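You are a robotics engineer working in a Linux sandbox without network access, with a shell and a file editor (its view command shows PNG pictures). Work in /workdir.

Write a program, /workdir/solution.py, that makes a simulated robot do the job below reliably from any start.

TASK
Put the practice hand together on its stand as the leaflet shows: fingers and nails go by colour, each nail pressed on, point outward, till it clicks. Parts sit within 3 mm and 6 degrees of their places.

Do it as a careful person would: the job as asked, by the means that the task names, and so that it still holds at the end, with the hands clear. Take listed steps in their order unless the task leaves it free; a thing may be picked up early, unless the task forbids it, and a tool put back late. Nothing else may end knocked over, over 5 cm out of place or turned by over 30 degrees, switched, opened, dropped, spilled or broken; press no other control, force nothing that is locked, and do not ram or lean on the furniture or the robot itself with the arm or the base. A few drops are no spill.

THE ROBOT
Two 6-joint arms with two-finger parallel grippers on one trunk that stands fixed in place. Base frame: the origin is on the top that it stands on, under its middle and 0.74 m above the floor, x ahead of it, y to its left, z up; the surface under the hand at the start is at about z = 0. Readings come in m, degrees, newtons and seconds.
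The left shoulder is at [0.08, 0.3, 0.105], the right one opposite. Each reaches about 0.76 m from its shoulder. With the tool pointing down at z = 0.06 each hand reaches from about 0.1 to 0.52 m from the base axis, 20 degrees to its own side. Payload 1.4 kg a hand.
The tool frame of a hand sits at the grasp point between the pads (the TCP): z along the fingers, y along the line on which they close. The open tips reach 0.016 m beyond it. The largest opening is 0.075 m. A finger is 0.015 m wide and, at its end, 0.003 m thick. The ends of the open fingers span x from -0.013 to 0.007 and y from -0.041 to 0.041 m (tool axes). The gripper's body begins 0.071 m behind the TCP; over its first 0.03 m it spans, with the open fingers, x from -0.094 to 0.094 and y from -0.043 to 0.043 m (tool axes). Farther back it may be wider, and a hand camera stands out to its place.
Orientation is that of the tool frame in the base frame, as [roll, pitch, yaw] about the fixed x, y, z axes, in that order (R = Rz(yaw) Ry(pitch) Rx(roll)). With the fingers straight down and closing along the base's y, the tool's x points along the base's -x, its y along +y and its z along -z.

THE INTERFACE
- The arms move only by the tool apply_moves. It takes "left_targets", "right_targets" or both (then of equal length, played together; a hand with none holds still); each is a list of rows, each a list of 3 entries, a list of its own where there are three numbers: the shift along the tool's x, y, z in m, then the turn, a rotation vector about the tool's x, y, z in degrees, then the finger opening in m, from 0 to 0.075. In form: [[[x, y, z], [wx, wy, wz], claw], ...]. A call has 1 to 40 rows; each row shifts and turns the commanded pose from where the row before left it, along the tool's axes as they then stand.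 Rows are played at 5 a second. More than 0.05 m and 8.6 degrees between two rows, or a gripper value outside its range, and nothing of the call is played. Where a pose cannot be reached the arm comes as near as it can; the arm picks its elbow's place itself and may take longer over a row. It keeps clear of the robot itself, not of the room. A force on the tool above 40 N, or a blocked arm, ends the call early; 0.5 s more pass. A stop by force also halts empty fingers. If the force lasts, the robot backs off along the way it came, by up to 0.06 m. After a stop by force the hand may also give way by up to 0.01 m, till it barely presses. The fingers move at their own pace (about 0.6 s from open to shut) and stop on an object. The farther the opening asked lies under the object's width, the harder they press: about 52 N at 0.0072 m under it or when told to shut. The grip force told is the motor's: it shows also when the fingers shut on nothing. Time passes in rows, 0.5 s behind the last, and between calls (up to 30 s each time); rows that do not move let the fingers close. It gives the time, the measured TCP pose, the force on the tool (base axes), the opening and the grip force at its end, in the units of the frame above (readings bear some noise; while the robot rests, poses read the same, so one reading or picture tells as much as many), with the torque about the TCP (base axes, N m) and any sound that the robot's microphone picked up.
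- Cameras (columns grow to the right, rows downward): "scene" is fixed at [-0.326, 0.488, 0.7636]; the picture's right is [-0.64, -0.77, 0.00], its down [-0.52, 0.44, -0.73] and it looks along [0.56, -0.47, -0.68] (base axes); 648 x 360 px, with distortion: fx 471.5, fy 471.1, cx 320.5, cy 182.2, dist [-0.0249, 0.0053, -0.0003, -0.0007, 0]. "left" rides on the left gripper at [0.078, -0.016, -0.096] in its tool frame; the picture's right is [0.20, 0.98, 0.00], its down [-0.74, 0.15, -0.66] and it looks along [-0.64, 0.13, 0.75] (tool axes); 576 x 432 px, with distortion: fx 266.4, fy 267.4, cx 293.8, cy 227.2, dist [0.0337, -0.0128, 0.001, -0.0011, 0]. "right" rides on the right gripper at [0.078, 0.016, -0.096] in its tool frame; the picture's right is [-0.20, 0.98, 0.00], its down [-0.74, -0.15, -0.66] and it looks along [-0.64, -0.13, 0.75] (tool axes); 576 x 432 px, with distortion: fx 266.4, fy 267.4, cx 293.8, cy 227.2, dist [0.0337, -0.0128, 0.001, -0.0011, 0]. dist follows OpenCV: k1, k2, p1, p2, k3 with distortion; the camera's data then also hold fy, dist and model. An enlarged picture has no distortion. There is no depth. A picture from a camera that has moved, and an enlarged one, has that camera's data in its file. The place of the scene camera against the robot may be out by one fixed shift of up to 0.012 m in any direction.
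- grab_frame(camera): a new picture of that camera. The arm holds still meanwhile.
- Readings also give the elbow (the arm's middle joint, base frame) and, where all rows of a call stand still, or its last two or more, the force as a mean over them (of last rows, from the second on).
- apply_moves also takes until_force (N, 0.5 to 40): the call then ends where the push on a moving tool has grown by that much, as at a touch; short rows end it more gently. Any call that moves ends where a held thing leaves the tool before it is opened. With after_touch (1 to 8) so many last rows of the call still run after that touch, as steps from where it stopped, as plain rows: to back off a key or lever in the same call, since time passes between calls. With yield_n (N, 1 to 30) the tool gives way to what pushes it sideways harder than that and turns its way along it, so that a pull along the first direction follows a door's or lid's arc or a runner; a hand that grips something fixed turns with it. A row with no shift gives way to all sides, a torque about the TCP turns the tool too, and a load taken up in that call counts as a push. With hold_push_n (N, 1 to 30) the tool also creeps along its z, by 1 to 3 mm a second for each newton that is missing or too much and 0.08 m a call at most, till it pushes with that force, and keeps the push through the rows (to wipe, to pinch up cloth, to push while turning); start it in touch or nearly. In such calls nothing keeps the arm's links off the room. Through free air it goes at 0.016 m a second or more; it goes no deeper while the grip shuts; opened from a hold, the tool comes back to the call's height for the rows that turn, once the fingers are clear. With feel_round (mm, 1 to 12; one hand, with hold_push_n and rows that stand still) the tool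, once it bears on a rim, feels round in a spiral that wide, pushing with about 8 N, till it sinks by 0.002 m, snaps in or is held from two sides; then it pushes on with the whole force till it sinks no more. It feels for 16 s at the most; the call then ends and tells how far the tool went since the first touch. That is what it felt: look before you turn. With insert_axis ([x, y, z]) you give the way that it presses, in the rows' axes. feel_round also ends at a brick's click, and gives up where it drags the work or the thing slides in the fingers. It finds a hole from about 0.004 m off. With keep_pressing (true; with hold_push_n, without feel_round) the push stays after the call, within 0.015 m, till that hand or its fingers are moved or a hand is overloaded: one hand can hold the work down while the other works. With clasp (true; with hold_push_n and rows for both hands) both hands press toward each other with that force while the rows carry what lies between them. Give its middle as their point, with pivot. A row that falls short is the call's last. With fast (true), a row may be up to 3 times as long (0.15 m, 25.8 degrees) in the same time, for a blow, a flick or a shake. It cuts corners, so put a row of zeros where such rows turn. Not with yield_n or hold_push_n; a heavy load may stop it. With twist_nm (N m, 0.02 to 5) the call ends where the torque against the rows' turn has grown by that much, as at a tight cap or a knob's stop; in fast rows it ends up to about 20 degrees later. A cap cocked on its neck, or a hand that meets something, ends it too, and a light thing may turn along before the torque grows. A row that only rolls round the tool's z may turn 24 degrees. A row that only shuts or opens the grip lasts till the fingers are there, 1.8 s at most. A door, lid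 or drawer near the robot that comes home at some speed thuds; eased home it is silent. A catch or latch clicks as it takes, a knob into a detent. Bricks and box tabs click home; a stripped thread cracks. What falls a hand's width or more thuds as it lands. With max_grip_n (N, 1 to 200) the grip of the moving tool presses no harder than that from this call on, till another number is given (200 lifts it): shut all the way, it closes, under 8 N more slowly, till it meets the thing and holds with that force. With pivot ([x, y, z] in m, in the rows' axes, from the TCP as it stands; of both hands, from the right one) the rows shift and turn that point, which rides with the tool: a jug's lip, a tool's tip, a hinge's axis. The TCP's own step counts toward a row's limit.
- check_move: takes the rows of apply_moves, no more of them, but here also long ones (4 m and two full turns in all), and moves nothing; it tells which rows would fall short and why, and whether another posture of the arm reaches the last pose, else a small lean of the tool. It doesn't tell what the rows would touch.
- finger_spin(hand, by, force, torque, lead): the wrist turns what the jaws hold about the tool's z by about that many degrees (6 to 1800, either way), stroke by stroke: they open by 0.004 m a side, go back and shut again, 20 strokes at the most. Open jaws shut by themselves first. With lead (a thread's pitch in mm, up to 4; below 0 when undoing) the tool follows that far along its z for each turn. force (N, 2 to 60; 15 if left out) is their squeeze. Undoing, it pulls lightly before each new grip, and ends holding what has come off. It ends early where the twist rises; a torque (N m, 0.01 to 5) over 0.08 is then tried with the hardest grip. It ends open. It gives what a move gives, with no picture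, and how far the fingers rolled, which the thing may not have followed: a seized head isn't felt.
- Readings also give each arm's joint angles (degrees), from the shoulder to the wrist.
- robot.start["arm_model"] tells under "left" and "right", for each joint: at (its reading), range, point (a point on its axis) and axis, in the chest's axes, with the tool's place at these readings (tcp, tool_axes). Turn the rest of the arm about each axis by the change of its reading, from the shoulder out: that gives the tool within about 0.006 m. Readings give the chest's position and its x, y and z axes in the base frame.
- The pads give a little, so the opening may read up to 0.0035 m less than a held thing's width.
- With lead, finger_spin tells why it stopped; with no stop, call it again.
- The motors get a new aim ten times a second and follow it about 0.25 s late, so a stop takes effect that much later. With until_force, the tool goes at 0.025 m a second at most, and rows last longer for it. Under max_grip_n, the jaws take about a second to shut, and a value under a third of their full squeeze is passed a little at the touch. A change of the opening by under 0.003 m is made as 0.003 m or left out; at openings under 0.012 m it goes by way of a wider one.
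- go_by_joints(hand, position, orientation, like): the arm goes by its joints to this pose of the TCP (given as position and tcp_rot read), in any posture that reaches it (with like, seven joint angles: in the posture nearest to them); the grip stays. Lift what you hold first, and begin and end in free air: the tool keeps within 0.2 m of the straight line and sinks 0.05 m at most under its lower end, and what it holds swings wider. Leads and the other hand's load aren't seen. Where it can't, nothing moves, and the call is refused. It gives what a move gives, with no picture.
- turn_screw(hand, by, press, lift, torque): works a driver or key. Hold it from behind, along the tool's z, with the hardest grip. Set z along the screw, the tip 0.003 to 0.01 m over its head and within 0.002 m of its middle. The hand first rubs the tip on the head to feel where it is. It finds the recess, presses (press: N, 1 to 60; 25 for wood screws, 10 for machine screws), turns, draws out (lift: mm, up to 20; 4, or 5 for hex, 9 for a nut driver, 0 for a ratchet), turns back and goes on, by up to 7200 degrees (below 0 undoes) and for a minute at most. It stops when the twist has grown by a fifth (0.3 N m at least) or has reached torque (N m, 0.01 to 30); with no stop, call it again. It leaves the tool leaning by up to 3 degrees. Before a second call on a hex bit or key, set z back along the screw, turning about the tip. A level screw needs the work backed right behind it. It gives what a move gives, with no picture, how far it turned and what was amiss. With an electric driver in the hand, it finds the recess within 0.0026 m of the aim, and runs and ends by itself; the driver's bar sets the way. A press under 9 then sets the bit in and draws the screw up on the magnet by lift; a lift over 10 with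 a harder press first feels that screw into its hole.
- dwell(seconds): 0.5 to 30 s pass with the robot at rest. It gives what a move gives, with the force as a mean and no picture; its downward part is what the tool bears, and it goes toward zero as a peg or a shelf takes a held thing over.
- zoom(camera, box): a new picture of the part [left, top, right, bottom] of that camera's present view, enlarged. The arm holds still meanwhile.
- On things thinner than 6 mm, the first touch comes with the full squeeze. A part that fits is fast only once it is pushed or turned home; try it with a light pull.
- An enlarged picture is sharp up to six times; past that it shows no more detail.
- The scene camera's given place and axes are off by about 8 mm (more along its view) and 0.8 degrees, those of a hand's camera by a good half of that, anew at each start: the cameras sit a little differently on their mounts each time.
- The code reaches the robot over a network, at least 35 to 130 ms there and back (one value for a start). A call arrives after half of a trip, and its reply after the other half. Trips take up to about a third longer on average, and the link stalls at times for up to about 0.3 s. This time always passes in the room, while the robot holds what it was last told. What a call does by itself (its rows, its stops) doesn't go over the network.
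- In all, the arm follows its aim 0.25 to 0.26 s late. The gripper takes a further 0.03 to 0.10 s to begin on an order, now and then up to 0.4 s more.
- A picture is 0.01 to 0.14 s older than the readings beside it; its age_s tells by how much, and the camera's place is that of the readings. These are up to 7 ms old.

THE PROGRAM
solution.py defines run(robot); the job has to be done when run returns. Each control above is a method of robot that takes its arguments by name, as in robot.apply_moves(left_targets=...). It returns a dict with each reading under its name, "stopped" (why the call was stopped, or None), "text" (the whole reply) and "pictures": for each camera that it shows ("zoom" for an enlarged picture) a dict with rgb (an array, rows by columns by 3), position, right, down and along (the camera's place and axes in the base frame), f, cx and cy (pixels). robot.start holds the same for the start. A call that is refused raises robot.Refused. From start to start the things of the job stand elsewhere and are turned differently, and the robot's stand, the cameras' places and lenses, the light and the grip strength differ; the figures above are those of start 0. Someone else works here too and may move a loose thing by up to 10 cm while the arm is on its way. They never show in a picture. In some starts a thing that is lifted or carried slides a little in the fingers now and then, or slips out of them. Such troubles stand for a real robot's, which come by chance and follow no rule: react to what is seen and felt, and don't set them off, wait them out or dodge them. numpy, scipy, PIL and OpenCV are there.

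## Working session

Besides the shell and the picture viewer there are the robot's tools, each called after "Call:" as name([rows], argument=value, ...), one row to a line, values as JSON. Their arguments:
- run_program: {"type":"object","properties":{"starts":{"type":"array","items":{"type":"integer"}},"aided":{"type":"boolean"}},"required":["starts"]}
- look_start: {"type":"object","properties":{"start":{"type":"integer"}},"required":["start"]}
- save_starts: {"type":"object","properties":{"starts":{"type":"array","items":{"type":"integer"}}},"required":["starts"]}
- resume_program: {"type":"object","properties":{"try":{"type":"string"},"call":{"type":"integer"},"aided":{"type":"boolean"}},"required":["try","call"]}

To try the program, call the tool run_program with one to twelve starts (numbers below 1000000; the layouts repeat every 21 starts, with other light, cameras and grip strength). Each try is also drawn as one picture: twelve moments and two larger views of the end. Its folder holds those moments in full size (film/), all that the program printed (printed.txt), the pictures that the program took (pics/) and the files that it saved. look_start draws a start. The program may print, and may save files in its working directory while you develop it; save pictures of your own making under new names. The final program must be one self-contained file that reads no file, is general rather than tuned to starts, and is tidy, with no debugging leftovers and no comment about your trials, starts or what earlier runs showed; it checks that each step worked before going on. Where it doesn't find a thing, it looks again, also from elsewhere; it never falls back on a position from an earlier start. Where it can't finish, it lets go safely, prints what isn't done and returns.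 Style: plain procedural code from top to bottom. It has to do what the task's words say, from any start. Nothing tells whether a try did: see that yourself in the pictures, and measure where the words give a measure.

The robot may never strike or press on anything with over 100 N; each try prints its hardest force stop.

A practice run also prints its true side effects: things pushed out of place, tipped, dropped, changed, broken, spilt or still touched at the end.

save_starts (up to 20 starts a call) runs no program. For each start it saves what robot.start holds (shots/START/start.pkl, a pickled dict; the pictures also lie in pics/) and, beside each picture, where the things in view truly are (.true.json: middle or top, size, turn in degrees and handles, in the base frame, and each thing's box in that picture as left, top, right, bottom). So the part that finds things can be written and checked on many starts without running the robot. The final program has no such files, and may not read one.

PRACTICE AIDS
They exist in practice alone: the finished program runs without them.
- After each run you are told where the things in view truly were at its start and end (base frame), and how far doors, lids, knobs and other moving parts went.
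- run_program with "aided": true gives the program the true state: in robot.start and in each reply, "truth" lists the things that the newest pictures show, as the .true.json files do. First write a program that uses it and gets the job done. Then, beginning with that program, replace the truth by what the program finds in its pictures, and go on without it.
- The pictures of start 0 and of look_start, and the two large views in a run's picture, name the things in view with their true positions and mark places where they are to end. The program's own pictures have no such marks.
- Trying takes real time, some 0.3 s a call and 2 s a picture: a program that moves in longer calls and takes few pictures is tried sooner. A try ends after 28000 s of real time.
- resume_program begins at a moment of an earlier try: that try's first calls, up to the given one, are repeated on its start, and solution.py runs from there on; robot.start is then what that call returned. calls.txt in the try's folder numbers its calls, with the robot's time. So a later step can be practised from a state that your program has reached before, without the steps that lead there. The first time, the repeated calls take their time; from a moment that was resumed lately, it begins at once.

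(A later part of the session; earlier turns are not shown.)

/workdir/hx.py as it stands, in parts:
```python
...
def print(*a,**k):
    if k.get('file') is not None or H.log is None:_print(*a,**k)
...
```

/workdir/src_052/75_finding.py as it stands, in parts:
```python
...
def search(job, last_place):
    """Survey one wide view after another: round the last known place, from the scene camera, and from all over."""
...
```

```bash
cd /workdir && for d in runs/04[2-9]_start* runs/05*_start*; do f=$d/log.txt; [ -f $f ] && echo -n "${d#runs/0} $(grep -a 'END calls' $f | cut -c1-6) L$(grep -ac 'STOPPED.*left the tool' $f) s$(grep -ac 'SETBACK.*slipped' $f) pk$(grep -ac '\] pick ' $f) pn$(grep -ac '\] pinch ' $f) F$(grep -ac FAILED $f) | "; done | sed 's/_start/:/g'; echo; cat src/80_planning.py
```

```text
42:442  L0 s0 pk0 pn0 F0 | 42:443  L0 s0 pk0 pn0 F0 | 42:445  L0 s0 pk0 pn0 F0 | 42:446  L0 s0 pk0 pn0 F0 | 42:448  L0 s0 pk0 pn0 F0 | 42:449  L0 s0 pk0 pn0 F0 | 42:452  L0 s0 pk0 pn0 F0 | 42:453  L0 s0 pk0 pn0 F0 | 42:455  L0 s0 pk0 pn0 F0 | 42:458  L0 s0 pk0 pn0 F0 | 43:462 [1184] L0 s0 pk20 pn3 F0 | 43:463 [2477] L3 s3 pk30 pn23 F2 | 43:464 [1498] L0 s0 pk21 pn4 F0 | 43:465 [1226] L1 s1 pk18 pn1 F1 | 43:466 [2151] L2 s2 pk29 pn6 F1 | 43:467 [1281] L1 s1 pk20 pn2 F0 | 43:468 [1226] L0 s0 pk20 pn1 F0 | 43:469 [622]  L0 s0 pk0 pn24 F1 | 43:470 [2914] L3 s3 pk30 pn7 F4 | 43:471 [1056] L0 s0 pk108 pn0 F4 | 43:472 [1515] L0 s0 pk25 pn3 F0 | 43:473 [2998] L1 s1 pk33 pn18 F4 | 46:483  L0 s0 pk0 pn0 F0 | 46:486  L0 s0 pk0 pn0 F0 | 46:491  L0 s0 pk0 pn0 F0 | 46:492  L0 s0 pk0 pn0 F0 | 46:493  L0 s0 pk0 pn0 F0 | 46:496  L0 s0 pk0 pn0 F0 | 46:501  L0 s0 pk0 pn0 F0 | 46:502  L0 s0 pk0 pn0 F0 | 47:490  L0 s0 pk0 pn0 F0 | 47:498  L0 s0 pk0 pn0 F0 | 47:499  L0 s0 pk0 pn0 F0 | 48:498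  L0 s0 pk0 pn0 F0 | 48:499  L0 s0 pk0 pn0 F0 | 48:511  L0 s0 pk0 pn0 F0 | 49:474 [1090] L0 s0 pk18 pn1 F0 | 49:475 [2784] L1 s1 pk17 pn48 F4 | 49:476 [1979] L0 s0 pk28 pn7 F1 | 49:478 [146]  L0 s0 pk0 pn0 F0 | 49:479 [950]  L0 s0 pk13 pn48 F2 | 49:480 [886]  L0 s0 pk14 pn0 F0 | 49:481 [1267] L0 s0 pk13 pn4 F0 | 49:482 [2704] L2 s2 pk19 pn2 F2 | 49:490 [763]  L0 s0 pk0 pn22 F1 | 49:492 [2437] L0 s0 pk112 pn17 F5 | 49:494 [1030] L0 s0 pk13 pn1 F0 | 51:481  L0 s0 pk0 pn0 F0 | 52:475 [2629] L1 s1 pk50 pn7 F4 | 52:479 [1168] L0 s0 pk14 pn3 F0 | 52:490 [4680] L7 s9 pk32 pn28 F7 | 52:492 [1294] L0 s0 pk15 pn0 F0 | 52:504 [1350] L0 s0 pk18 pn2 F0 | 52:505 [3025] L0 s0 pk30 pn7 F1 | 52:506 [1790] L0 s0 pk16 pn5 F3 | 52:510 [1059] L0 s0 pk17 pn2 F0 | 52:512 [975]  L0 s0 pk16 pn0 F0 | 52:518 [1396] L0 s0 pk20 pn3 F0 | 52:519 [1358] L0 s0 pk18 pn3 F0 | 52:520 [1587] L0 s0 pk18 pn3 F0 | 


# ---------------------------------------------------------------- choosing grasps
# Few grasps reach both where a part lies and its seat. Where none does, the part is put down on a
# free spot and taken anew, by either hand. Costs count in such steps.

STANDOFF = 0.06
PAD = np.array([1.1, 0, 9.5]) * MM
# By kind: the part's width, its weight and the jaws' squeeze in N; how far it is lifted, how high it
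# hovers before it is seated, how far it may then be rolled, the point of it that goes in first,
# and how closely its seat holds it.
HANDLING = {
    "palm": Record(width=0.046, weight=1.4, squeeze=30, rise=0.03, hover=0.0235, roll=6 * DEG, key=(0, 0, 0),
                   fit=certainty(0.6, 0.6, 0.15, 0.15, 0.15, 1)),
    "finger": Record(width=0.017, weight=0.1, squeeze=30, rise=0.03, hover=0.025, roll=16 * DEG, key=(0, 0, 0),
                     fit=certainty(0.7, 0.7, 0.15, 0.3, 0.5, np.inf)),
    "nail": Record(width=0.015, weight=0.0, squeeze=50, rise=0.024, hover=0.0093, roll=2.5 * DEG,
                   key=(0, TAB_MIDDLE * MM, -TAB_DEPTH * MM), fit=certainty(0.5, 0.7, 2, 3, 3, 4))}


def opening_for(width):
    return 1.28 * width + 7 * MM


def jaw_poses(turns, tilts, leans, width):
    """Tool poses round a thing of some width at the origin, with the jaws' lowest corner level with it.

    A tilt is about the closing line and lifts the camera; a lean is across it and lifts one jaw.
    """
    depth = 6 * MM * (np.cos(tilts) + np.abs(np.sin(tilts)))
    height = np.abs(np.sin(leans)) * width / 2
    return shift(z=height) @ spin(Z, turns) @ spin(X, leans) @ shift(z=depth) @ DOWN @ spin(Y, tilts) @ shift(*-PAD)


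def grasps_of(body):
    """Tool poses in a part's frame that take it across its width, and what each costs for its lean."""
    if body.kind == "palm":
        places, most_tilt, most_lean = (-45, -54, -62), 36, 0
    elif body.kind == "finger":
        places, most_tilt, most_lean = (0.55 * SLOT_PLACES[body.colour] + 3,), 36, 32
    else:
        places, most_tilt, most_lean = (-2.5,), 54, 24
    places, turns, tilts, leans = combinations(places, (-90, 90), np.arange(-most_tilt, most_tilt + 1, 9),
                                               np.arange(-most_lean, most_lean + 1, 8))
    floors = np.minimum(0.8 - 0.2 * np.abs(leans), -0.4) - np.abs(tilts) / 60 if body.kind == "nail" else 2.5
    tools = shift(0, places * MM, floors * MM) @ jaw_poses(turns * DEG, tilts * DEG, leans * DEG, HANDLING[body.kind].width)
    gripper = carry(tools, np.vstack([jaw_points(HANDLING[body.kind].width + 5 * MM), GRIPPER_POINTS]))
    fits = (gap_to_solids(body.shape.solids, gripper) > 0).all(-1) | (body.kind != "palm")
    costs = (0.4 * np.abs(leans / 8) ** 3 if body.kind == "nail" else (leans / 20) ** 2) + np.abs(places - places[0]) / 60
    return Record(tools=tools[fits], costs=costs[fits])


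def strain(room, arm, body, tools, reserve=0.0, shut=False):
    """What it costs an arm to work on a part at tool poses: endless where it is out of reach or blocked.

    It costs more near poses at which the arm has had a setback.
    """
    flat, handling = tools.reshape(-1, 4, 4), HANDLING[body.kind]
    q = readings_for(arm, np.stack([flat, raised(flat, handling.rise)]))
    spare = joint_room(q).min(0) + reserve
    gaps, opening = np.full((2, len(flat)), -1.0), arm.gape if arm.load is body else opening_for(handling.width)
    for index in np.array_split(np.flatnonzero(spare > 0), len(flat) // 4000 + 1):
        gaps[:, index] = clearance(room, arm, q[0, index], 0.0 if shut else opening) + reserve / DEG * MM
    costs = np.exp(-np.abs(spare) / (3 * DEG)) + 0.5 * np.exp(-np.abs(gaps[0]) / (1.5 * MM)) + (gaps[1] < 0)
    costs += 0.3 * ((np.arcsin(flat[:, Z, X]) - 8 * DEG) / (40 * DEG)) ** 4
    for failure in arm.failures:
        costs += np.exp(-(length(flat[:, :3, 3] - failure[:3, 3]) / 0.03) ** 2 - ((flat - failure)[:, :3, :3] ** 2).sum((1, 2)) / 0.2)
    return np.where(gaps[0] > 0, costs, np.inf).reshape(tools.shape[:-2])


def seat_of(body):
    return place_of(body.parent) @ body.seat


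def seats_for(body):
    """The seat on the parent, also rolled a little either way, and what each roll costs."""
    handling, shares = HANDLING[body.kind], np.linspace(-1, 1, 5)
    key = shift(*handling.key)
    return body.seat @ key @ spin(Y, shares * handling.roll) @ inverse(key), 1.2 * shares ** 2


def seat_costs(room, arm, body, grasps, reserve=0.0):
    """What it costs an arm to seat a part that it holds by any of some grasps (seats x grasps).

    The camera should see the palm's or the finger's seat. How a nail lies in the jaws shows only from low down,
    and best from behind it.
    """
    seats, costs = seats_for(body)
    tools = (place_of(body.parent) @ seats)[:, None] @ grasps
    tilts, leans = np.arcsin(grasps[:, Z, X]), np.arcsin(grasps[:, Z, Y])
    in_front = grasps[:, Y, X] > 0
    if body.kind == "nail":
        blind = 0.6 * (np.maximum(tilts / DEG + np.where(in_front, 9, -4), 0) / 9) ** 2
        awkward = (tilts / (32 * DEG)) ** 2 + (leans / (18 * DEG)) ** 4
    else:
        blind = 0.4 * (in_front != (body.kind == "palm"))
        awkward = 0.3 * (((tilts - 5 * DEG) / (28 * DEG)) ** 2 + (leans / (20 * DEG)) ** 4)
    return costs[:, None] + blind + awkward + strain(room, arm, body, tools, reserve)


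def family_of(job, body):
    """A body and all that sits on it."""
    return [body] + [each for part in job.things if part.parent is body and part.seated for each in family_of(job, part)]


def free_spots(job, room, body, count):
    """Poses in which a part could lie on bare table, well away from all else."""
    crowded = cv2.dilate((room.heights > 0).astype(np.uint8), disc(0.016 / FINE)[1])
    crowded |= cv2.distanceTransform(job.table.astype(np.uint8), cv2.DIST_L2, 5) * FINE < 0.05
    crowded |= cv2.distanceTransform((room.heights < 0.04).astype(np.uint8), cv2.DIST_L2, 5) * FINE < 0.07
    places = map_points(FINE)[crowded == 0]
    places = places[np.min([length(places - arm.foot) for arm in job.arms], 0) < 0.55]
    places = places[job.random.integers(len(places), size=6 * count)]
    spots = shift(*places.T) @ spin(Z, job.random.uniform(-np.pi, np.pi, len(places))) @ rests_of(body)[0]
    return spots[crowded[cells_of(carry(spots, body.shape.points), FINE)].max(-1) == 0][:count]


def plan_for(job, body):
    """What it costs to finish a part from each grasp of each arm, and from each of some free spots."""
    grasps, family = grasps_of(body), family_of(job, body)
    room, seat_room = survey_room(job, family), survey_room(job, family + [body.parent] * (body.kind == "nail"))
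    spots = free_spots(job, room, body, 60000 // len(grasps.tools))[:600]
    held = np.array([seat_costs(seat_room, arm, body, grasps.tools).min(0) for arm in job.arms])
    at_spots = np.stack([strain(room, arm, body, spots[:, None] @ grasps.tools) for arm in job.arms], 1)
    for _ in range(3):
        lying = np.sort((at_spots + grasps.costs + held).reshape(len(spots), -1), 1)[:, :2].mean(1) + 1
        held = np.minimum(held, (at_spots + lying[:, None, None]).min(0))
    return Record(room=room, seat_room=seat_room, grasps=grasps.tools, spots=spots, held=held + grasps.costs, lying=lying)


def ways_down(plan, body):
    """Poses in which a held part could be put down, as it usually lies or else rolled, and what each then costs."""
    rolls = np.arange(-165, 181, 15) if body.kind != "palm" else np.zeros(0)
    rolled = spin(Y, rolls * DEG)
    rests = np.vstack([rests_of(body)[:1], raised(rolled, -carry(rolled, body.shape.corners)[..., Z].min(-1))])
    poses = (plan.spots @ inverse(rests[0]))[:, None] @ rests
    costs = np.minimum(plan.lying, 50 * length(plan.spots[:, :3, 3]))[:, None] + np.r_[0, 1.5 + np.abs(rolls) / 5]
    return poses.reshape(-1, 4, 4), costs.ravel()


def cheapest(job, costs, grasps):
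    """The arm and the grasp with the least cost."""
    which, grasp = np.unravel_index(costs.argmin(), costs.shape)
    if not np.isfinite(costs[which, grasp]):
        raise Setback("neither arm can reach")
    return job.arms[which], grasps[grasp]
```

```bash
cd /workdir && cat > q3.py <<'E'
import re,glob,sys,collections
first=collections.Counter(); outc=collections.defaultdict(list)
for d in sorted(glob.glob('runs/04[39]_start*')+glob.glob('runs/05*_start*')):
    try: L=open(d+'/log.txt',errors='ignore').read().split('\n')
    except: continue
    seen=set(); state=None
    for l in L:
        m=re.search(r'advance (\w+ (nail|finger)) .* T \[(.*?)\] yaw (\S+) tilt (\d+)',l)
        if m:
            name=m[1]; tilt=int(m[5]); z=float(m[3].split()[2])
            if name not in seen: seen.add(name); first[(m[2],min((0,24,42,90,131,170,180),key=lambda a:abs(a-tilt)), z>16)]+=1
            if state and state.get('put') and state['name']==name:
                outc[(state['kind'],state['how'],state['tilt'],state['roll'])].append(tilt)
            state=dict(name=name,kind=m[2],tilt=min((0,24,42,90,131,170,180),key=lambda a:abs(a-tilt)),how='held' if z>40 else '?')
        if state is None: continue
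        m=re.search(r'\] pick (\w+) \[(.*?)\]',l)
        if m: state['how']='tab' if float(m[2].split()[2])<-5 else 'pick'
        m=re.search(r'\] pinch (\w+) merit \S+ opening (\d+)',l)
        if m: state['how']='pinch'+('W' if int(m[2])>33 else 'N' if int(m[2])>19 else 'T')
        m=re.search(r'deliver .* seat (\S+) rest (\S+) \[(.*?)\]',l)
        if m:
            v=[float(x) for x in m[3].split()]; state['roll']=abs(v[3])//30*30; state['put']=True
        if re.search(r'\] (set in|before|SETBACK)',l): state['put']=False
print(sorted(first.items()))
for k,v in sorted(outc.items()): print(k,sorted(collections.Counter(v).items()))
E
python3 q3.py
```

```text
[(('finger', 0, False), 160), (('nail', 0, False), 3), (('nail', 0, True), 13), (('nail', 24, False), 123), (('nail', 42, False), 10), (('nail', 170, False), 8)]
('finger', '?', 0, 0.0) [(0, 1)]
('finger', 'held', 0, 0.0) [(0, 23)]
('finger', 'held', 0, 120.0) [(85, 1)]
('finger', 'held', 24, 0.0) [(0, 2), (6, 1)]
('finger', 'held', 90, 90.0) [(0, 1)]
('finger', 'pick', 0, 0.0) [(0, 36), (22, 1)]
('finger', 'pick', 90, 0.0) [(0, 1), (90, 1)]
('finger', 'pinchN', 0, 0.0) [(0, 3)]
('finger', 'pinchN', 0, 30.0) [(0, 2)]
('finger', 'pinchN', 0, 120.0) [(0, 2)]
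('finger', 'pinchN', 42, 120.0) [(0, 1)]
('finger', 'pinchN', 90, 30.0) [(90, 20)]
('finger', 'pinchN', 90, 60.0) [(90, 9)]
('finger', 'pinchN', 180, 120.0) [(131, 1), (180, 1)]
('finger', 'pinchN', 180, 150.0) [(180, 1)]
('finger', 'pinchW', 0, 0.0) [(0, 1)]
('nail', 'held', 0, 0.0) [(0, 1), (1, 1), (7, 1), (13, 2), (20, 2), (24, 17)]
('nail', 'held', 24, 0.0) [(24, 3)]
('nail', 'held', 24, 30.0) [(42, 1)]
('nail', 'held', 90, 0.0) [(24, 4)]
('nail', 'held', 131, 0.0) [(24, 1), (42, 2)]
('nail', 'held', 131, 120.0) [(170, 1)]
('nail', 'held', 170, 120.0) [(170, 13)]
('nail', 'held', 180, 90.0) [(170, 1)]
('nail', 'held', 180, 120.0) [(170, 5)]
('nail', 'pick', 0, 0.0) [(7, 1), (8, 1), (24, 5), (32, 1), (42, 2)]
('nail', 'pick', 24, 0.0) [(0, 2), (24, 66), (42, 5), (170, 1)]
('nail', 'pick', 42, 0.0) [(24, 1), (42, 1)]
('nail', 'pinchN', 24, 0.0) [(24, 7), (42, 5)]
('nail', 'pinchN', 42, 0.0) [(170, 1)]
('nail', 'pinchW', 0, 0.0) [(0, 9), (24, 1), (42, 1)]
('nail', 'pinchW', 24, 0.0) [(42, 1)]
('nail', 'pinchW', 42, 0.0) [(0, 17), (1, 1), (14, 1), (24, 10), (42, 24), (170, 1)]
('nail', 'pinchW', 42, 30.0) [(42, 2)]
('nail', 'pinchW', 42, 60.0) [(42, 1)]
('nail', 'pinchW', 170, 60.0) [(170, 1)]
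('nail', 'pinchW', 170, 90.0) [(170, 5)]
('nail', 'pinchW', 170, 120.0) [(170, 4)]
('nail', 'tab', 170, 0.0) [(24, 9), (42, 2)]
```

```bash
cd /workdir && cat > q4.py <<'E'
import re,glob,sys,collections
for d in sorted(glob.glob('runs/04[39]_start*')+glob.glob('runs/05*_start*')):
    try: L=open(d+'/log.txt',errors='ignore').read().split('\n')
    except: continue
    s=None
    for l in L:
        m=re.search(r'advance (\w+ (nail|finger)) .* T \[(.*?)\] yaw (\S+) tilt (\d+)',l)
        if m:
            if s and s.get('put') and s.get('W') and s['tilt']==42: print(d[6:8],d[-3:],l[:6],s['g'],s['rest'],'->',m[5])
            s=dict(tilt=int(m[5])) if m[2]=='nail' else None
        if s is None: continue
        m=re.search(r'\] pinch (\w+) merit \S+ opening (\d+)',l)
        if m: s['W']=int(m[2])>33
        m=re.search(r'deliver \[(.*?)\] seat (\S+) rest (\S+) \[(.*?)\]',l)
        if m: s['g']=[round(float(x)) for x in m[1].split()]; s['rest']=[round(float(x)) for x in m[4].split()[2:]]; s['put']=True
        if re.search(r'\] (set in|before|SETBACK)',l): s['put']=False
E
python3 q4.py | tr -d ','; grep -n "def euler" -A6 hx.py; grep -n "def tr" -A14 hx.py
```

```text
43 462 [917]  [-8 0 10 179 2 -139] [0 0] -> 24
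43 463 [1615] [8 0 10 0 1 -140] [0 0] -> 0
43 464 [820]  [-6 0 10 178 2 -144] [0 0] -> 0
43 464 [993]  [-7 0 11 -2 -2 130] [0 15] -> 0
43 464 [1123] [11 0 12 0 -3 -150] [0 0] -> 24
43 465 [1120] [11 0 6 0 1 -112] [0 -30] -> 0
43 466 [1571] [-8 0 9 178 3 -137] [0 15] -> 42
43 466 [1611] [-9 0 10 1 0 129] [0 15] -> 0
43 466 [1690] [8 0 10 1 -2 -145] [0 0] -> 42
43 466 [1740] [-8 0 10 180 2 -141] [0 0] -> 0
43 467 [730]  [-8 1 10 179 0 -143] [0 0] -> 24
43 467 [1054] [-10 0 10 -1 -1 128] [0 15] -> 42
43 470 [1392] [7 0 9 0 -1 -144] [0 0] -> 42
43 470 [1429] [8 0 10 180 0 133] [0 0] -> 1
43 470 [1640] [-11 1 12 178 2 -139] [0 0] -> 0
43 470 [1848] [7 2 13 -176 9 133] [0 0] -> 42
43 470 [1891] [-7 0 9 179 2 -144] [0 0] -> 42
43 470 [1931] [-9 0 9 -180 2 -140] [0 0] -> 0
43 472 [1202] [-8 0 10 179 2 -143] [0 0] -> 24
43 473 [1716] [10 0 7 0 0 -123] [0 -15] -> 24
49 474 [906]  [8 -1 11 178 -3 130] [0 -15] -> 0
49 475 [697]  [8 1 10 -177 2 132] [0 0] -> 0
49 475 [829]  [8 1 10 1 0 -140] [0 0] -> 0
49 475 [1049] [8 -1 9 -178 1 130] [0 -15] -> 42
49 475 [1091] [3 0 12 -2 0 -166] [0 0] -> 42
49 475 [1115] [1 0 11 1 0 -176] [0 0] -> 42
49 475 [1140] [2 0 12 1 -3 -173] [0 0] -> 42
49 475 [1164] [2 0 12 0 -4 -180] [0 0] -> 42
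49 475 [1224] [7 -1 10 -179 1 131] [0 -15] -> 0
49 475 [1707] [6 0 10 1 -2 -148] [0 0] -> 24
49 475 [1820] [-8 0 10 -180 -1 -139] [0 0] -> 0
49 476 [1068] [7 0 10 0 1 -141] [0 0] -> 42
49 476 [1109] [8 1 11 3 -2 -151] [0 0] -> 0
49 476 [1474] [-9 0 10 -1 1 125] [0 15] -> 42
49 476 [1512] [-10 0 6 -178 -1 -121] [0 30] -> 42
49 476 [1554] [-10 1 10 178 3 -139] [0 0] -> 0
49 481 [557]  [7 1 10 1 -2 -143] [0 0] -> 42
49 481 [603]  [10 0 8 1 1 -131] [0 -15] -> 170
49 481 [717]  [8 0 8 0 0 -135] [0 -15] -> 14
49 481 [766]  [8 0 10 1 -2 -140] [0 0] -> 24
49 492 [1040] [10 0 6 1 -1 -120] [0 -30] -> 42
49 492 [1101] [7 0 9 1 0 -139] [0 0] -> 42
49 492 [1149] [-7 0 10 0 0 134] [0 15] -> 42
49 492 [1209] [-6 0 9 180 0 -152] [0 0] -> 42
49 492 [1266] [-7 0 10 -179 -1 -142] [0 0] -> 24
52 475 [1159] [-8 0 10 -2 -2 128] [0 15] -> 0
52 479 [806]  [8 0 9 -180 1 132] [0 -15] -> 42
52 479 [844]  [7 0 10 179 0 132] [0 0] -> 0
52 490 [1808] [10 1 11 -179 -2 132] [0 0] -> 42
52 490 [2105] [6 1 11 2 -3 -147] [0 0] -> 42
52 490 [2159] [10 0 9 1 -1 -128] [0 -15] -> 42
52 490 [2380] [-8 0 9 179 1 -140] [0 0] -> 42
52 490 [2434] [-9 0 8 180 2 -139] [0 0] -> 42
52 490 [2477] [8 1 9 1 -1 -139] [0 0] -> 24
52 504 [1271] [8 0 10 0 0 -142] [0 0] -> 0
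52 506 [950]  [-8 1 10 175 3 -140] [0 0] -> 42
52 506 [982]  [-7 0 9 -1 -1 137] [0 0] -> 24
92:def euler(P):return np.r_[P[:3,3]/MM,Rotation.from_matrix(P[:3,:3]).as_euler('ZXY',degrees=True)]
93-def toff(b):
94-    if b.parent is None or tname(b) not in H.truth or tname(b.parent) not in H.truth:return ''
95-    o=H.truth[tname(b)];S=tpose(b.parent)@b.seat;P=tpose(b)
96-    return 'TRUE off %s tilt %d'%(mmdeg(step_between(np.eye(4),inverse(S)@P))[[0,1,2,5]],o['tilt'])
97-H.obs=[];_learn=learn;_note=note_joints
98-def learn(job,camera,body,seen,information):
89:def tr(b):
90-    if tname(b) not in H.truth:return ''
91-    o=H.truth[tname(b)];return 'T %s yaw %d tilt %d'%(np.array(o['centre'])*1000,o['yaw'],o['tilt'])
92-def euler(P):return np.r_[P[:3,3]/MM,Rotation.from_matrix(P[:3,:3]).as_euler('ZXY',degrees=True)]
93-def toff(b):
94-    if b.parent is None or tname(b) not in H.truth or tname(b.parent) not in H.truth:return ''
95-    o=H.truth[tname(b)];S=tpose(b.parent)@b.seat;P=tpose(b)
96-    return 'TRUE off %s tilt %d'%(mmdeg(step_between(np.eye(4),inverse(S)@P))[[0,1,2,5]],o['tilt'])
97-H.obs=[];_learn=learn;_note=note_joints
98-def learn(job,camera,body,seen,information):
99-    a=camera.hand
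100-    if a is not None and camera.kind=='camera':H.obs.append(dict(side=a.side,q=a.q.copy(),play=a.play,ways=getattr(a,'ways',np.zeros(6)).copy(),name=body.name,kind=body.kind,seen=seen,info=information,held=body.hand is not None,n=H.n,t=H.t,load=a.load and a.load.name,
101-        true=tpose(body) if body.kind!='jaws' and tname(body) in H.truth else None,nominal=camera.nominal,mount=camera.pose.copy(),aim=a.aim.copy()))
102-    _learn(job,camera,body,seen,information)
103-def note_joints(job,arm,path):
```

```bash
cd /workdir && grep -a "fit " runs/052_start490/log.txt | awk -F'[][]' '($2>=1400 && $2<=1440) || ($2>=2240 && $2<=2270) || ($2>=2495 && $2<=2513)' | cut -c1-170
```

```text
[1400] fit 208 right yellow finger m0.82 n45 s2.0 [-0.6 -0.5 -0.7 -0.2  0.1 -0. ]
[1410] fit 209 right yellow nail m0.85 n44 s0.5 [ 0.1 -0.5  0.3 -0.2  0.1 -0.1]
[1410] fit 210 right yellow finger m0.87 n61 s2.8 [-1.   0.2  0.4  0.1  0.1  0. ]
[1418] fit 211 right yellow finger m0.81 n42 s1.0 [-0.5 -0.2 -0.2 -0.1  0.1  0. ]
[1438] fit 212 right yellow nail m0.84 n43 s0.4 [ 0.  -0.1  0.  -1.1 -0.4 -0.2]
[1438] fit 213 right yellow finger m0.93 n65 s1.1 [-0.4 -0.2  0.2  0.2  0.1  0.2]
[2240] fit 331 right blue nail m0.93 n67 s0.6 [-0.   0.2  0.2 -0.  -0.1 -0.1]
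[2251] fit 332 right blue nail m0.82 n41 s0.7 [ 0.1 -0.3 -0.2 -1.4  2.6 -1.4]
[2255] fit 333 right blue finger m0.05 n4 s4.4 [-6.   1.6 -0.9 -0.1  0.5  0.1]
[2255] fit 334 right blue finger m0.31 n22 s3.4 [-8.8  8.4  0.3 -0.  -0.   3.7]
[2258] fit 336 right stand m1.00 n20 s1.5 [ 1.2 -0.3 -0.5 -0.  -0.1  0. ]
[2258] fit 337 right palm m0.79 n38 s8.8 [-6.5  1.3 -0.2 -0.   0.2  0.1]
[2258] fit 338 right green finger m0.86 n83 s1.3 [-0.4 -0.1  0.1  0.   0.2 -0.4]
[2258] fit 339 right purple finger m0.56 n38 s3.3 [-0.3  3.4  0.1  1.1 -1.  -0.3]
[2268] fit 342 right stand m0.35 n42 s2.8 [ 1.6 -1.8  0.3 -0.1 -0.2 -0.3]
[2268] fit 343 right palm m0.89 n85 s7.9 [ 6.4 -1.4  0.9  0.1 -0.6 -0.3]
[2268] fit 344 right green finger m0.28 n29 s3.6 [ 2.9 -0.1  0.8  0.2 -0.3 -0.6]
[2268] fit 345 right purple finger m0.13 n9 s3.9 [-2.5  2.  -0.9 -0.7  0.7  0.5]
[2498] fit 374 left blue nail m0.75 n30 s0.8 [-0.6 -0.   0.5 -0.9  1.  -0.2]
[2503] fit 375 left blue finger m0.18 n14 s0.9 [ 1.2  0.8  0.2 -0.  -0.1  0. ]
[2503] fit 376 left blue finger m0.65 n54 s2.4 [-8.   1.3  1.3  1.  -0.4  0.8]
[2506] fit 378 left stand m1.00 n67 s1.6 [-0.8  0.7 -1.6  0.2  0.2  0.1]
[2506] fit 379 left palm m0.84 n67 s8.0 [-6.6  1.9 -0.9  0.1 -0.1  0.6]
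[2506] fit 380 left green finger m0.77 n87 s1.7 [-0.1  0.9 -0.  -0.   0.1  0.1]
[2506] fit 381 left purple finger m0.38 n26 s1.7 [-0.6 -0.7  0.1  0.9 -0.7 -0.3]
```

```bash
cd /workdir && cat src/50_seeing.py
```

```text
# ---------------------------------------------------------------- pictures

def picture_pose(picture):
    left, _, right = np.linalg.svd(np.array([picture["right"], picture["down"], picture["along"]]).T)
    return frame(left @ right, picture["position"])


def take_view(job, camera, window=None):
    """An undistorted picture of a window of a camera's view, or of all of it."""
    window = [0, 0, *camera.size] if window is None else window
    reply = listen(job, job.robot.zoom(camera=camera.name, box=[int(round(edge)) for edge in window]))
    picture = reply["pictures"]["zoom"]
    if camera.hand:
        note_joints(job, camera.hand, read_joints(camera.hand, picture_pose(picture) @ inverse(camera.nominal)))
    image = cv2.GaussianBlur(picture["rgb"].astype(np.float32) / 255, (0, 0), 0.7)
    return Record(camera=camera, image=image, focal=picture["f"], centre=np.array([picture["cx"], picture["cy"]]),
                  size=np.array(image.shape[1::-1]), pose=place_of(camera))


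def project(lens, points):
    """Pixels of points that are given in the frame of a camera or view."""
    return points[..., :2] / np.maximum(points[..., 2:], 1e-3) * lens.focal + lens.centre


def pixels_of(view, points):
    return project(view, carry(inverse(view.pose), points))


def within(lens, pixels, border=2):
    return ((pixels > border) & (pixels < lens.size - 1 - border)).all(-1)


def view_of(job, camera, points, margin):
    """A picture enlarged on points in the base frame, with a margin in m round them."""
    seen = carry(inverse(place_of(camera)), points)
    pixels = np.clip(project(camera, seen), 0, camera.size)
    low, high = pixels.min(0), pixels.max(0)
    border = margin * camera.focal / max(seen[:, Z].mean(), 0.05)
    half = camera.size / 2 * np.clip(((high - low + 2 * border) / camera.size).max(), 1 / 6, 1)
    middle = np.clip((low + high) / 2, half, camera.size - half)
    return take_view(job, camera, [*(middle - half), *(middle + half)])


def sample(image, pixels):
    """An image's values at any array of pixel places."""
    flat = pixels.reshape(-1, 2).astype(np.float32)
    padded = np.pad(flat, ((0, -len(flat) % 1024), (0, 0))).reshape(-1, 1024, 2)
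    values = cv2.remap(image, padded, None, cv2.INTER_LINEAR, borderMode=cv2.BORDER_REPLICATE)
    return values.reshape((-1,) + image.shape[2:])[:len(flat)].reshape(pixels.shape[:-1] + image.shape[2:])


def wide_view(job, camera, tiles):
    """All of a camera's view, put together from so many enlarged pictures a side."""
    view = Record(camera=camera, focal=camera.focal * tiles, centre=(camera.centre + 0.5) * tiles - 0.5,
                  size=camera.size.astype(int) * tiles)
    view.image = np.zeros((*view.size[::-1], 3), np.float32)
    for corner in np.stack(combinations(range(tiles), range(tiles)), -1):
        window = np.clip(np.r_[corner - 0.03, corner + 1.03] / tiles, 0, 1) * np.tile(camera.size, 2)
        tile = take_view(job, camera, window)
        scale = view.focal / tile.focal
        cv2.warpAffine(tile.image, np.c_[scale * np.eye(2), view.centre - scale * tile.centre], view.size.tolist(),
                       view.image, cv2.INTER_LINEAR, cv2.BORDER_TRANSPARENT)
    view.pose = place_of(camera)
    return view


def solids_of(body):
    return jaw_solids(body.hand.opening) if body.kind == "jaws" else body.shape.solids


def in_sight(job, eye, points, ignored=(), margin=0.4 * MM):
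    """Whether no known thing lies between an eye and each point, all in the base frame."""
    clear = np.ones(len(points), bool)
    for body in job.bodies:
        if body.kind == "camera" or body.pose is None or any(body is other for other in ignored):
            continue
        back = inverse(place_of(body))
        local_eye, local = carry(back, [eye])[0], carry(back, points)
        short = local + unit(local_eye - local) * (1.2 * MM + 3 * margin)
        for faces in solids_of(body):
            clear &= ~hides(faces, local_eye, short, margin)
    return clear


# ---------------------------------------------------------------- fitting shapes to pictures

def hull_outline(view, pose, part):
    """Evenly spaced points round a mark's outline, in the body's frame, and their outward normals."""
    pixels = project(view, carry(pose, part.corners))
    order = cv2.convexHull(pixels.astype(np.float32), returnPoints=False)[:, 0]
    following = np.roll(order, -1)
    sides = pixels[following] - pixels[order]
    ends = np.cumsum(length(sides))
    places = (np.arange(part.count) + 0.5) / part.count * ends[-1]
    side = np.searchsorted(ends, places)
    share = 1 - (ends[side] - places) / np.maximum(length(sides[side]), 1e-9)
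    depths = carry(pose, part.corners)[:, Z]
    near, far = depths[order[side]], depths[following[side]]
    share = (share * near / (share * near + (1 - share) * far))[:, None]
    points = part.corners[order[side]] * (1 - share) + part.corners[following[side]] * share
    kept = part.keep(points) if part.keep else np.ones(len(points), bool)
    return points[kept], unit(sides[side][kept, ::-1] * (1, -1))


def jaw_outline(view, pose, arm):
    counts = (5, 4, 4, 8, 2, 4, 7, 7)
    points, ahead = [], []
    for side in (-1, 1):
        corners = JAW_OUTLINE * MM * (1, side, 1) + (0, side * arm.opening / 2, 0)
        face_shows = arm.opening > 0.03 and arm.opening / 2 - side * arm.camera.nominal[Y, 3] > 0.012
        for start, end, count in zip(corners, corners[1:], counts if face_shows else counts[:5]):
            points += [start + (end - start) * (k + 0.5) / count for k in range(count)]
            ahead += [unit(end - start) * 0.1 * MM] * count
    points = np.array(points)
    along = unit(project(view, carry(pose, points + ahead)) - project(view, carry(pose, points)))
    return points, along[:, ::-1] * (1, -1)


def outline(job, view, body, pose):
    """The points of a body's marks that should show in a view, with normal, tone and noise of each."""
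    if body.kind == "jaws":
        points, normals = jaw_outline(view, pose, body.hand)
        tones, noise = np.zeros((len(points), 3)), np.full(len(points), 0.15 * MM)
        shows = np.ones(len(points), bool)
    else:
        parts = [hull_outline(view, pose, part) for part in body.shape.marks]
        counts = [len(part[0]) for part in parts]
        points, normals = (np.vstack(column) for column in zip(*parts))
        tones = np.repeat([part.tone for part in body.shape.marks], counts, 0)
        noise = np.repeat([part.noise for part in body.shape.marks], counts)
        eye = inverse(pose)[:3, 3]
        shows = in_sight(job, view.pose[:3, 3], carry(view.pose @ pose, points), [body])
        for faces in body.shape.solids:
            shows &= ~hides(faces, eye, points + unit(eye - points) * MM, -0.5 * MM)
    seen = carry(pose, points)
    shows &= within(view, project(view, seen), 4) & (seen[:, Z] > 0.03)
    return Record(points=points[shows], normals=normals[shows], tones=tones[shows], noise=noise[shows])


def find_edges(view, pixels, line, reach):
    """For each outline point, how far along its normal the best fitting edge lies, and its strength."""
    stride = max(0.5, reach.max() / 24)
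    offsets = np.arange(-reach.max() - 2 * stride, reach.max() + 2.5 * stride, stride)
    across = pixels[:, None] + offsets[:, None] * line.normals[:, None]
    along = line.normals[:, None, ::-1] * (1, -1)
    profiles = sum(sample(view.image, across + side * along) for side in (-1.5, 0, 1.5)) / 3
    inner, outer, offsets = profiles[:, :-4], profiles[:, 4:], offsets[2:-2]
    ratio = np.log((inner + 0.04) / (outer + 0.04))
    match = (unit(ratio) * line.tones[:, None]).sum(-1)
    match = np.where(line.tones.any(-1)[:, None], np.clip(3 * match - 0.2, 0, 1), 1)
    strength = length(np.sqrt(inner + 0.02) - np.sqrt(outer + 0.02)) * match
    favoured = strength * np.exp(-0.7 * (offsets / reach[:, None]) ** 2) * (np.abs(offsets) <= reach[:, None])
    best = np.clip(favoured.argmax(1), 1, len(offsets) - 2)
    before, peak, after = (strength[np.arange(len(best)), best + k] for k in (-1, 0, 1))
    fine = np.clip((before - after) / np.minimum(2 * (before - 2 * peak + after), -1e-6), -1, 1)
    return offsets[best] + stride * fine, peak


def pixel_slopes(view, pose, points):
    """Pixels of a body's points and their slopes by a nudge of its pose (points x 2 x 6)."""
    pixels = project(view, carry(nudged(pose, np.vstack([np.zeros(6), 1e-6 * np.eye(6)])), points))
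    return pixels[0], np.moveaxis(pixels[1:] - pixels[0], 0, -1) / 1e-6


def best_offset(view, pixels, line, radius):
    """The shift in the picture, up to a radius, that lays an outline best on edges."""
    stride = max(1.0, radius / 14)
    shifts = np.stack(combinations(*[np.arange(-radius, radius + stride, stride)] * 2), -1)
    image = np.log(cv2.GaussianBlur(view.image, (0, 0), stride) + 0.04)
    places, out = pixels + shifts[:, None], (1 + stride) * line.normals
    ratio = sample(image, places - out) - sample(image, places + out)
    steps = np.where(line.tones.any(-1), (ratio * line.tones).sum(-1), length(ratio))
    score = np.clip(steps, -0.1, 0.4).mean(1) * np.exp(-0.15 * (length(shifts) / radius) ** 2)
    return shifts[score.argmax()]


def fit_outline(job, view, body, expected, prior, start=None):
    """Fit a body's pose before the camera to the edges in a view, within what was expected."""
    pose, pull = expected if start is None else start, np.linalg.inv(prior)
    line = outline(job, view, body, pose)
    if len(line.points) < 12:
        return None
    if start is None:
        pixels, slopes = pixel_slopes(view, pose, line.points)
        middle = slopes.mean(0)
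        scatter = middle @ prior @ middle.T
        offset = best_offset(view, pixels, line, np.clip(3.5 * np.sqrt(np.linalg.eigvalsh(scatter)[-1]), 4, 90))
        pose = nudged(pose, prior @ middle.T @ np.linalg.solve(scatter + np.eye(2), offset))
    for reach in (2.5, 1.6, 1.0, 0.7, 0.5, 0.5):
        line = outline(job, view, body, pose)
        if len(line.points) < 12:
            return None
        scale = view.focal / carry(pose, line.points)[:, Z]
        noise = np.hypot(line.noise * scale, 0.4)
        pixels = project(view, carry(pose, line.points))
        offsets, strength = find_edges(view, pixels, line, np.maximum(reach * MM * scale, 3 * noise))
        targets = pixels + offsets[:, None] * line.normals
        trust = np.clip((strength - 0.015) / 0.05, 0, 1)
        for _ in range(3):
            pixels, slopes = pixel_slopes(view, pose, line.points)
            slopes = (slopes * line.normals[..., None]).sum(1)
            misses = ((targets - pixels) * line.normals).sum(1)
            weights = trust / (1 + (misses / (noise * 4 * reach)) ** 2) ** 2 / noise ** 2 / 4
            # A blurred edge may lie a little inside or outside the true one, all round alike.
            shared = weights @ slopes / (weights.sum() + (body.kind == "jaws") * 1e9 + 1 / 0.5 ** 2)
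            information = (slopes - shared).T @ (weights[:, None] * slopes)
            urge = (slopes - shared).T @ (weights * misses)
            pose = nudged(pose, np.linalg.solve(information + pull, urge - pull @ step_between(expected, pose)))
    away = step_between(expected, pose)
    information = information + 1e-4 * pull
    agree = (trust > 0.25) & (np.abs(misses) < 2.5 * noise)
    return Record(pose=pose, information=information, seen=nudged(pose, np.linalg.solve(information, pull @ away)),
                  surprise=np.sqrt(away @ pull @ away), match=agree.mean(), count=agree.sum(), middle=carry(pose, line.points).mean(0),
                  quality=np.mean(trust * np.exp(-0.5 * (misses / noise) ** 2)))


def tempered(fit):
    """A fit's information, with the errors that no number of edge points averages out."""
    sight = unit(fit.middle)
    errors = np.diag(spread(0.1, 0.1, 0.1, 0.25, 0.25, 0.25))
    errors[:, :3] += np.cross(errors[:, 3:], fit.pose[:3, 3] - fit.middle)
    errors = np.vstack([errors, np.r_[0.006 * length(fit.middle) * sight, 0, 0, 0]])
    return np.linalg.solve(np.eye(6) + fit.information @ errors.T @ errors, fit.information)


def observe(job, view, body, least_match=0.55):
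    """Look for a body in a view where it is expected; if it is there, learn from it."""
    view.pose = place_of(view.camera)
    expected, _, prior = sighting(job, view.camera, body)
    fit = fit_outline(job, view, body, expected, prior)
    if fit is None or fit.match < least_match or fit.surprise > 10 * fit.match:
        return False
    if fit.surprise > 4:
        loosen(job, body, (fit.surprise - 4) * (spread(1, 1, 1, 1, 1, 1) if body.hand else spread(1.5, 1.5, 0, 0, 0, 0.7)))
    learn(job, view.camera, body, fit.seen, tempered(fit))
    view.pose = place_of(view.camera)
    return True


def corners_of(body):
    return carry(place_of(body), body.shape.corners)


def doubt_of(job, camera, body):
    """How far off a body may be from where a camera expects it, in m."""
    return np.sqrt(np.trace(sighting(job, camera, body)[2][:2, :2]))


def marks_in_view(job, camera, body):
    view = Record(**{**vars(camera), "pose": place_of(camera)})
    return outline(job, view, body, inverse(view.pose) @ place_of(body))


def look_at(job, camera, body, **limits):
    """Take a picture of those marks of a body that should show, and learn from it if they do."""
    marks = marks_in_view(job, camera, body).points
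    points = carry(place_of(body), marks) if len(marks) >= 12 else corners_of(body)
    return observe(job, view_of(job, camera, points, 5 * MM + 3 * doubt_of(job, camera, body)), body, **limits)


def calibrate_camera(job, arm):
    """Find where a hand's camera sits, from how its own jaws look at three openings."""
    window = np.array([0.26, 0.28, 0.76, 0.78]) * np.tile(arm.camera.size, 2)
    for opening in (0.02, 0.045, WIDE_OPEN):
        set_opening(job, arm, opening)
        view = take_view(job, arm.camera, window)
        expected, _, prior = sighting(job, arm.camera, arm.jaws)
        line = outline(job, view, arm.jaws, expected)
        span = np.linspace(-1, 1, 25) * np.clip(3 * np.sqrt(np.trace(prior[:3, :3]) / 3), 1.5 * MM, 16 * MM)
        trials = shift(*combinations(span, span, span)) @ expected
        image = cv2.GaussianBlur(np.sqrt(view.image.mean(2)), (0, 0), 2.5)
        pixels = project(view, carry(trials, line.points))
        steps = np.abs(sample(image, pixels + 4 * line.normals) - sample(image, pixels - 4 * line.normals))
        fit = fit_outline(job, view, arm.jaws, expected, prior, trials[np.minimum(steps, 0.15).sum(1).argmax()])
        if fit and fit.match > 0.6 and fit.surprise < 6:
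            learn(job, arm.camera, arm.jaws, fit.seen, fit.information)
```

```bash
cd /workdir && cat src/30_arm.py src/40_filter.py
```

```text
# ---------------------------------------------------------------- arm model

UPPER_ARM = 0.264
FOREARM = (0.245, 0.06)
WRIST = 0.074
SHOULDER_OUT = 0.02
SHOULDER_HEIGHT = 0.105
FLANGE = spin(Y, np.pi / 2) @ shift(0.044, 0, 0.1663)
JOINT_LOW = np.array([-140, -22, 29, -84, -82, -114]) * DEG
JOINT_HIGH = np.array([140, 105, 142, 84, 82, 114]) * DEG
JOINT_RESERVE = 3 * DEG
LOOKOUT = np.array([0, -10, 70, 80, 0, 0]) * DEG
PERCH = np.array([0, -10, 48, 80, 0, 0]) * DEG
DOWN = spin(Y, np.pi)
LINK_RADIUS = 0.05
STIFFNESS = np.array([80, 80, 80, 10, 10, 10])
MASSES = (1.47, 0.98, 0.47, 0.40, 0.5)
# By joint: its give per N m of load, the play that the load takes up, the play that it trails by,
# how far its aim usually leads it, the band round that in which friction holds it, and the spread
# of its fixed and of its passing error.
GIVE = np.array([0, 0.05, 0, 0.37, 0.38, 0]) * DEG
LOADED_PLAY = np.array([0, 0, 0, 0.1, 0.12, 0]) * DEG
TRAILING_PLAY = np.array([0.17, 0.03, 0.02, 0.02, 0.05, 0.03]) * DEG
USUAL_LEAD = np.array([0, -0.1, -0.3, 0.2, 0, 0]) * DEG
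FRICTION_BAND = np.array([0.2, 0.55, 0.35, 0.3, 0.37, 0.29]) * DEG
BIAS_SPREAD = np.array([0.7, 0.8, 0.9, 2.5, 1.8, 2.5]) * DEG
SLACK_SPREAD = np.array([0.06, 0.04, 0.05, 0.1, 0.1, 0.2]) * DEG
USUAL_FOOTING = np.array([0, 0, -1.2 * MM, 0, -0.74 * DEG, 0])
FOOTING_SPREAD = np.array([15 * MM, 2.5 * MM, 3 * MM, 0.4 * DEG, 0.4 * DEG, 0])


def links(base, q):
    """The frames of shoulder, elbow, wrist, neck and tool at joint angles q (... x 6)."""
    q = np.moveaxis(np.asarray(q), -1, 0)
    shoulder = base @ spin(Z, q[0]) @ shift(SHOULDER_OUT) @ spin(Y, q[1])
    elbow = shoulder @ shift(z=UPPER_ARM) @ spin(Y, q[2] - np.pi / 2)
    wrist = elbow @ shift(FOREARM[0], 0, FOREARM[1]) @ spin(Y, q[3])
    neck = wrist @ shift(WRIST) @ spin(Z, -q[4])
    return shoulder, elbow, wrist, neck, neck @ spin(X, q[5]) @ FLANGE


def joints_for(base, tool):
    """Joint angles that put the tool at a pose, or at each of many; NaN where it is too far."""
    neck = inverse(base) @ tool @ inverse(FLANGE)
    out = neck[..., :3, 3]
    swing = np.arctan2(out[..., Y], out[..., X])
    axes = spin(Z, -swing) @ neck
    pitch = np.arctan2(-axes[..., 2, 0], axes[..., 0, 0])
    pitch = np.where(pitch < -np.pi / 2, pitch + 2 * np.pi, pitch)
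    radius = length(out[..., :2]) - SHOULDER_OUT - WRIST * np.cos(pitch)
    height = out[..., Z] + WRIST * np.sin(pitch)
    forearm = np.hypot(*FOREARM)
    cosine = (radius ** 2 + height ** 2 - UPPER_ARM ** 2 - forearm ** 2) / (2 * UPPER_ARM * forearm)
    bend = np.where(np.abs(cosine) < 1, np.arccos(np.clip(cosine, -1, 1)), np.nan)
    lean = np.arctan2(radius, height) - np.arctan2(forearm * np.sin(bend), UPPER_ARM + forearm * np.cos(bend))
    elbow = bend + np.arctan2(FOREARM[1], FOREARM[0])
    return np.stack([swing, lean, elbow, pitch + np.pi / 2 - lean - elbow,
                     np.arcsin(np.clip(-axes[..., 1, 0], -1, 1)),
                     np.arctan2(-axes[..., 1, 2], axes[..., 1, 1])], -1)


def joint_room(q):
    """How far the tightest joint is from its limit; below zero beyond it."""
    return np.nan_to_num(np.minimum(q - JOINT_LOW, JOINT_HIGH - q).min(-1), nan=-1.0)


def droop(base, q):
    """How far each joint gives under the arm's own weight."""
    shoulder, elbow, wrist, neck, tool = links(base, q)
    places = [pose[..., :3, 3] for pose in (shoulder, elbow, wrist, neck)]
    middles = [(places[0] + places[1]) / 2, (places[1] + places[2]) / 2, 0.2 * places[2] + 0.8 * places[3],
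               places[3] + 0.01 * tool[..., :3, Z], places[3] + 0.08 * tool[..., :3, Z]]
    axes = [shoulder[..., :3, Y]] * 3 + [-neck[..., :3, Z]]
    torques = np.zeros(np.shape(q))
    for joint, (place, axis) in enumerate(zip(places, axes)):
        lever = sum(mass * (middle - place) for mass, middle in zip(MASSES[joint:], middles[joint:]))
        torques[..., joint + 1] = (np.cross(lever, (0, 0, -9.81)) * axis).sum(-1)
    return GIVE * torques + LOADED_PLAY * np.tanh(torques / 0.05)


def joint_errors(arm, q, errors):
    """True minus read joint angles. An arm's errors are six biases, six slacks and a nudge of its base."""
    return errors[..., :6] + errors[..., 6:12] + droop(arm.base, q) + TRAILING_PLAY * arm.play


def true_links(arm, q, errors=None):
    """Where an arm's links truly are when its joints read q."""
    errors = arm.errors if errors is None else errors
    return links(nudged(arm.base, errors[..., 12:]), q + joint_errors(arm, q, errors))


def tool_pose(arm, errors=None):
    return true_links(arm, arm.q, errors)[-1]


def readings_for(arm, tool):
    """What the joints have to read for the tool truly to be at a pose."""
    q = joints_for(nudged(arm.base, arm.errors[12:]), tool)
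    return q - joint_errors(arm, q, arm.errors)

# ---------------------------------------------------------------- what is known, and how well

def claim_slots(job, spreads):
    """Make room in the filter for more unknowns."""
    first = len(job.covariance)
    job.covariance = np.pad(job.covariance, (0, len(spreads)))
    slots = np.arange(first, first + len(spreads))
    job.covariance[slots, slots] = np.square(spreads)
    return slots


def new_body(job, name, kind, form=None, colour=None):
    """Something with a pose: in the base frame, or in the tool frame while a hand has it."""
    body = Record(name=name, kind=kind, shape=form, colour=colour, pose=None, hand=None, seen=False, likeness=0.0,
                  seated=False, clicked=False, nudges=0, parent=None, seat=None, slots=claim_slots(job, np.zeros(6)))
    job.bodies.append(body)
    return body


def spread(x, y, z, about_x, about_y, about_z):
    """Standard deviations of a pose, given in mm and degrees."""
    return np.array([x * MM, y * MM, z * MM, about_x * DEG, about_y * DEG, about_z * DEG])


def certainty(*deviations):
    """The information matrix for standard deviations of a pose in mm and degrees."""
    return np.diag(spread(*deviations) ** -2)


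def assume(job, body, pose, spreads, hand=None):
    """Forget what was known of a body's pose and begin anew from a guess."""
    body.pose, body.hand = pose, hand
    job.covariance[body.slots, :] = job.covariance[:, body.slots] = 0
    job.covariance[body.slots, body.slots] = np.square(spreads)


def loosen(job, body, spreads, about=None):
    """Allow that a body has shifted, and turned about its origin or about a point in its outer frame."""
    changes = np.diag(spreads)
    if about is not None:
        changes[:, :3] += np.cross(changes[:, 3:], body.pose[:3, 3] - about)
    job.covariance[np.ix_(body.slots, body.slots)] += changes.T @ changes


def place_of(body, changes=None):
    """A body's pose in the base frame, if need be for each row of changes to the unknowns."""
    pose = body.pose if changes is None else nudged(body.pose, changes[..., body.slots])
    if body.hand is None:
        return pose
    errors = None if changes is None else body.hand.errors + changes[..., body.hand.slots]
    return tool_pose(body.hand, errors) @ pose


def slopes_of(job, pose_for):
    """A pose that depends on the unknowns, and its slopes by them (6 x unknowns)."""
    poses = pose_for(np.vstack([np.zeros(len(job.covariance)), 1e-6 * np.eye(len(job.covariance))]))
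    return poses[0], step_between(poses[0], poses[1:]).T / 1e-6


def rebase(job, body, pose_for, spreads, hand=None):
    """Give a body a pose that follows from other unknowns, keeping the ties between them."""
    pose, slopes = slopes_of(job, pose_for)
    ties = slopes @ job.covariance
    job.covariance[body.slots, :] = ties
    job.covariance[:, body.slots] = ties.T
    job.covariance[np.ix_(body.slots, body.slots)] = ties @ slopes.T + np.diag(np.square(spreads))
    body.pose, body.hand = pose, hand


def attach(job, body, arm, spreads):
    rebase(job, body, lambda changes: inverse(place_of(arm.jaws, changes)) @ place_of(body, changes), spreads, arm)
    arm.load = body


def detach(job, arm, spreads):
    body, arm.load = arm.load, None
    body.seen = False
    if body.kind == "palm":
        body.shape = palm_shape()
    rebase(job, body, lambda changes: place_of(body, changes), spreads)


def sighting(job, camera, body):
    """A body's expected pose before a camera, with its slopes and covariance."""
    pose, slopes = slopes_of(job, lambda changes: inverse(place_of(camera, changes)) @ place_of(body, changes))
    return pose, slopes, slopes @ job.covariance @ slopes.T + 1e-12 * np.eye(6)


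def apply_changes(job, changes):
    for arm in job.arms:
        arm.errors = arm.errors + changes[arm.slots]
    for body in job.bodies:
        if body.pose is not None:
            body.pose = nudged(body.pose, changes[body.slots])


def learn(job, camera, body, seen, information):
    """Take in a body's pose before a camera, known with this information matrix."""
    total = np.zeros(len(job.covariance))
    for _ in range(3):
        expected, slopes, prior = sighting(job, camera, body)
        gain = job.covariance @ slopes.T @ np.linalg.solve(np.eye(6) + information @ prior, information)
        changes = gain @ (step_between(expected, seen) + slopes @ total) - total
        apply_changes(job, changes)
        total += changes
    job.covariance -= gain @ slopes @ job.covariance
    job.covariance = (job.covariance + job.covariance.T) / 2


def note_joints(job, arm, path):
    """Follow an arm along read joint angles; what was learnt of its slack fades as it moves."""
    path = np.vstack([arm.q, path])
    for turns in np.diff(path, axis=0):
        arm.play = np.clip(arm.play - turns / (0.15 * DEG), -1, 1)
    moved = np.maximum(np.abs(path - arm.q).max(0) - 0.06 * DEG, 0)
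    kept = np.exp(-moved / (4 * DEG) - moved.sum() / (60 * DEG))
    slots = arm.slots[6:12]
    arm.errors[6:12] *= kept
    job.covariance[slots, :] *= kept[:, None]
    job.covariance[:, slots] *= kept
    job.covariance[slots, slots] += (1 - kept ** 2) * SLACK_SPREAD ** 2
    job.covariance[arm.slots[:6], arm.slots[:6]] += (0.015 * DEG) ** 2 * moved.sum()
    arm.q = path[-1]
```

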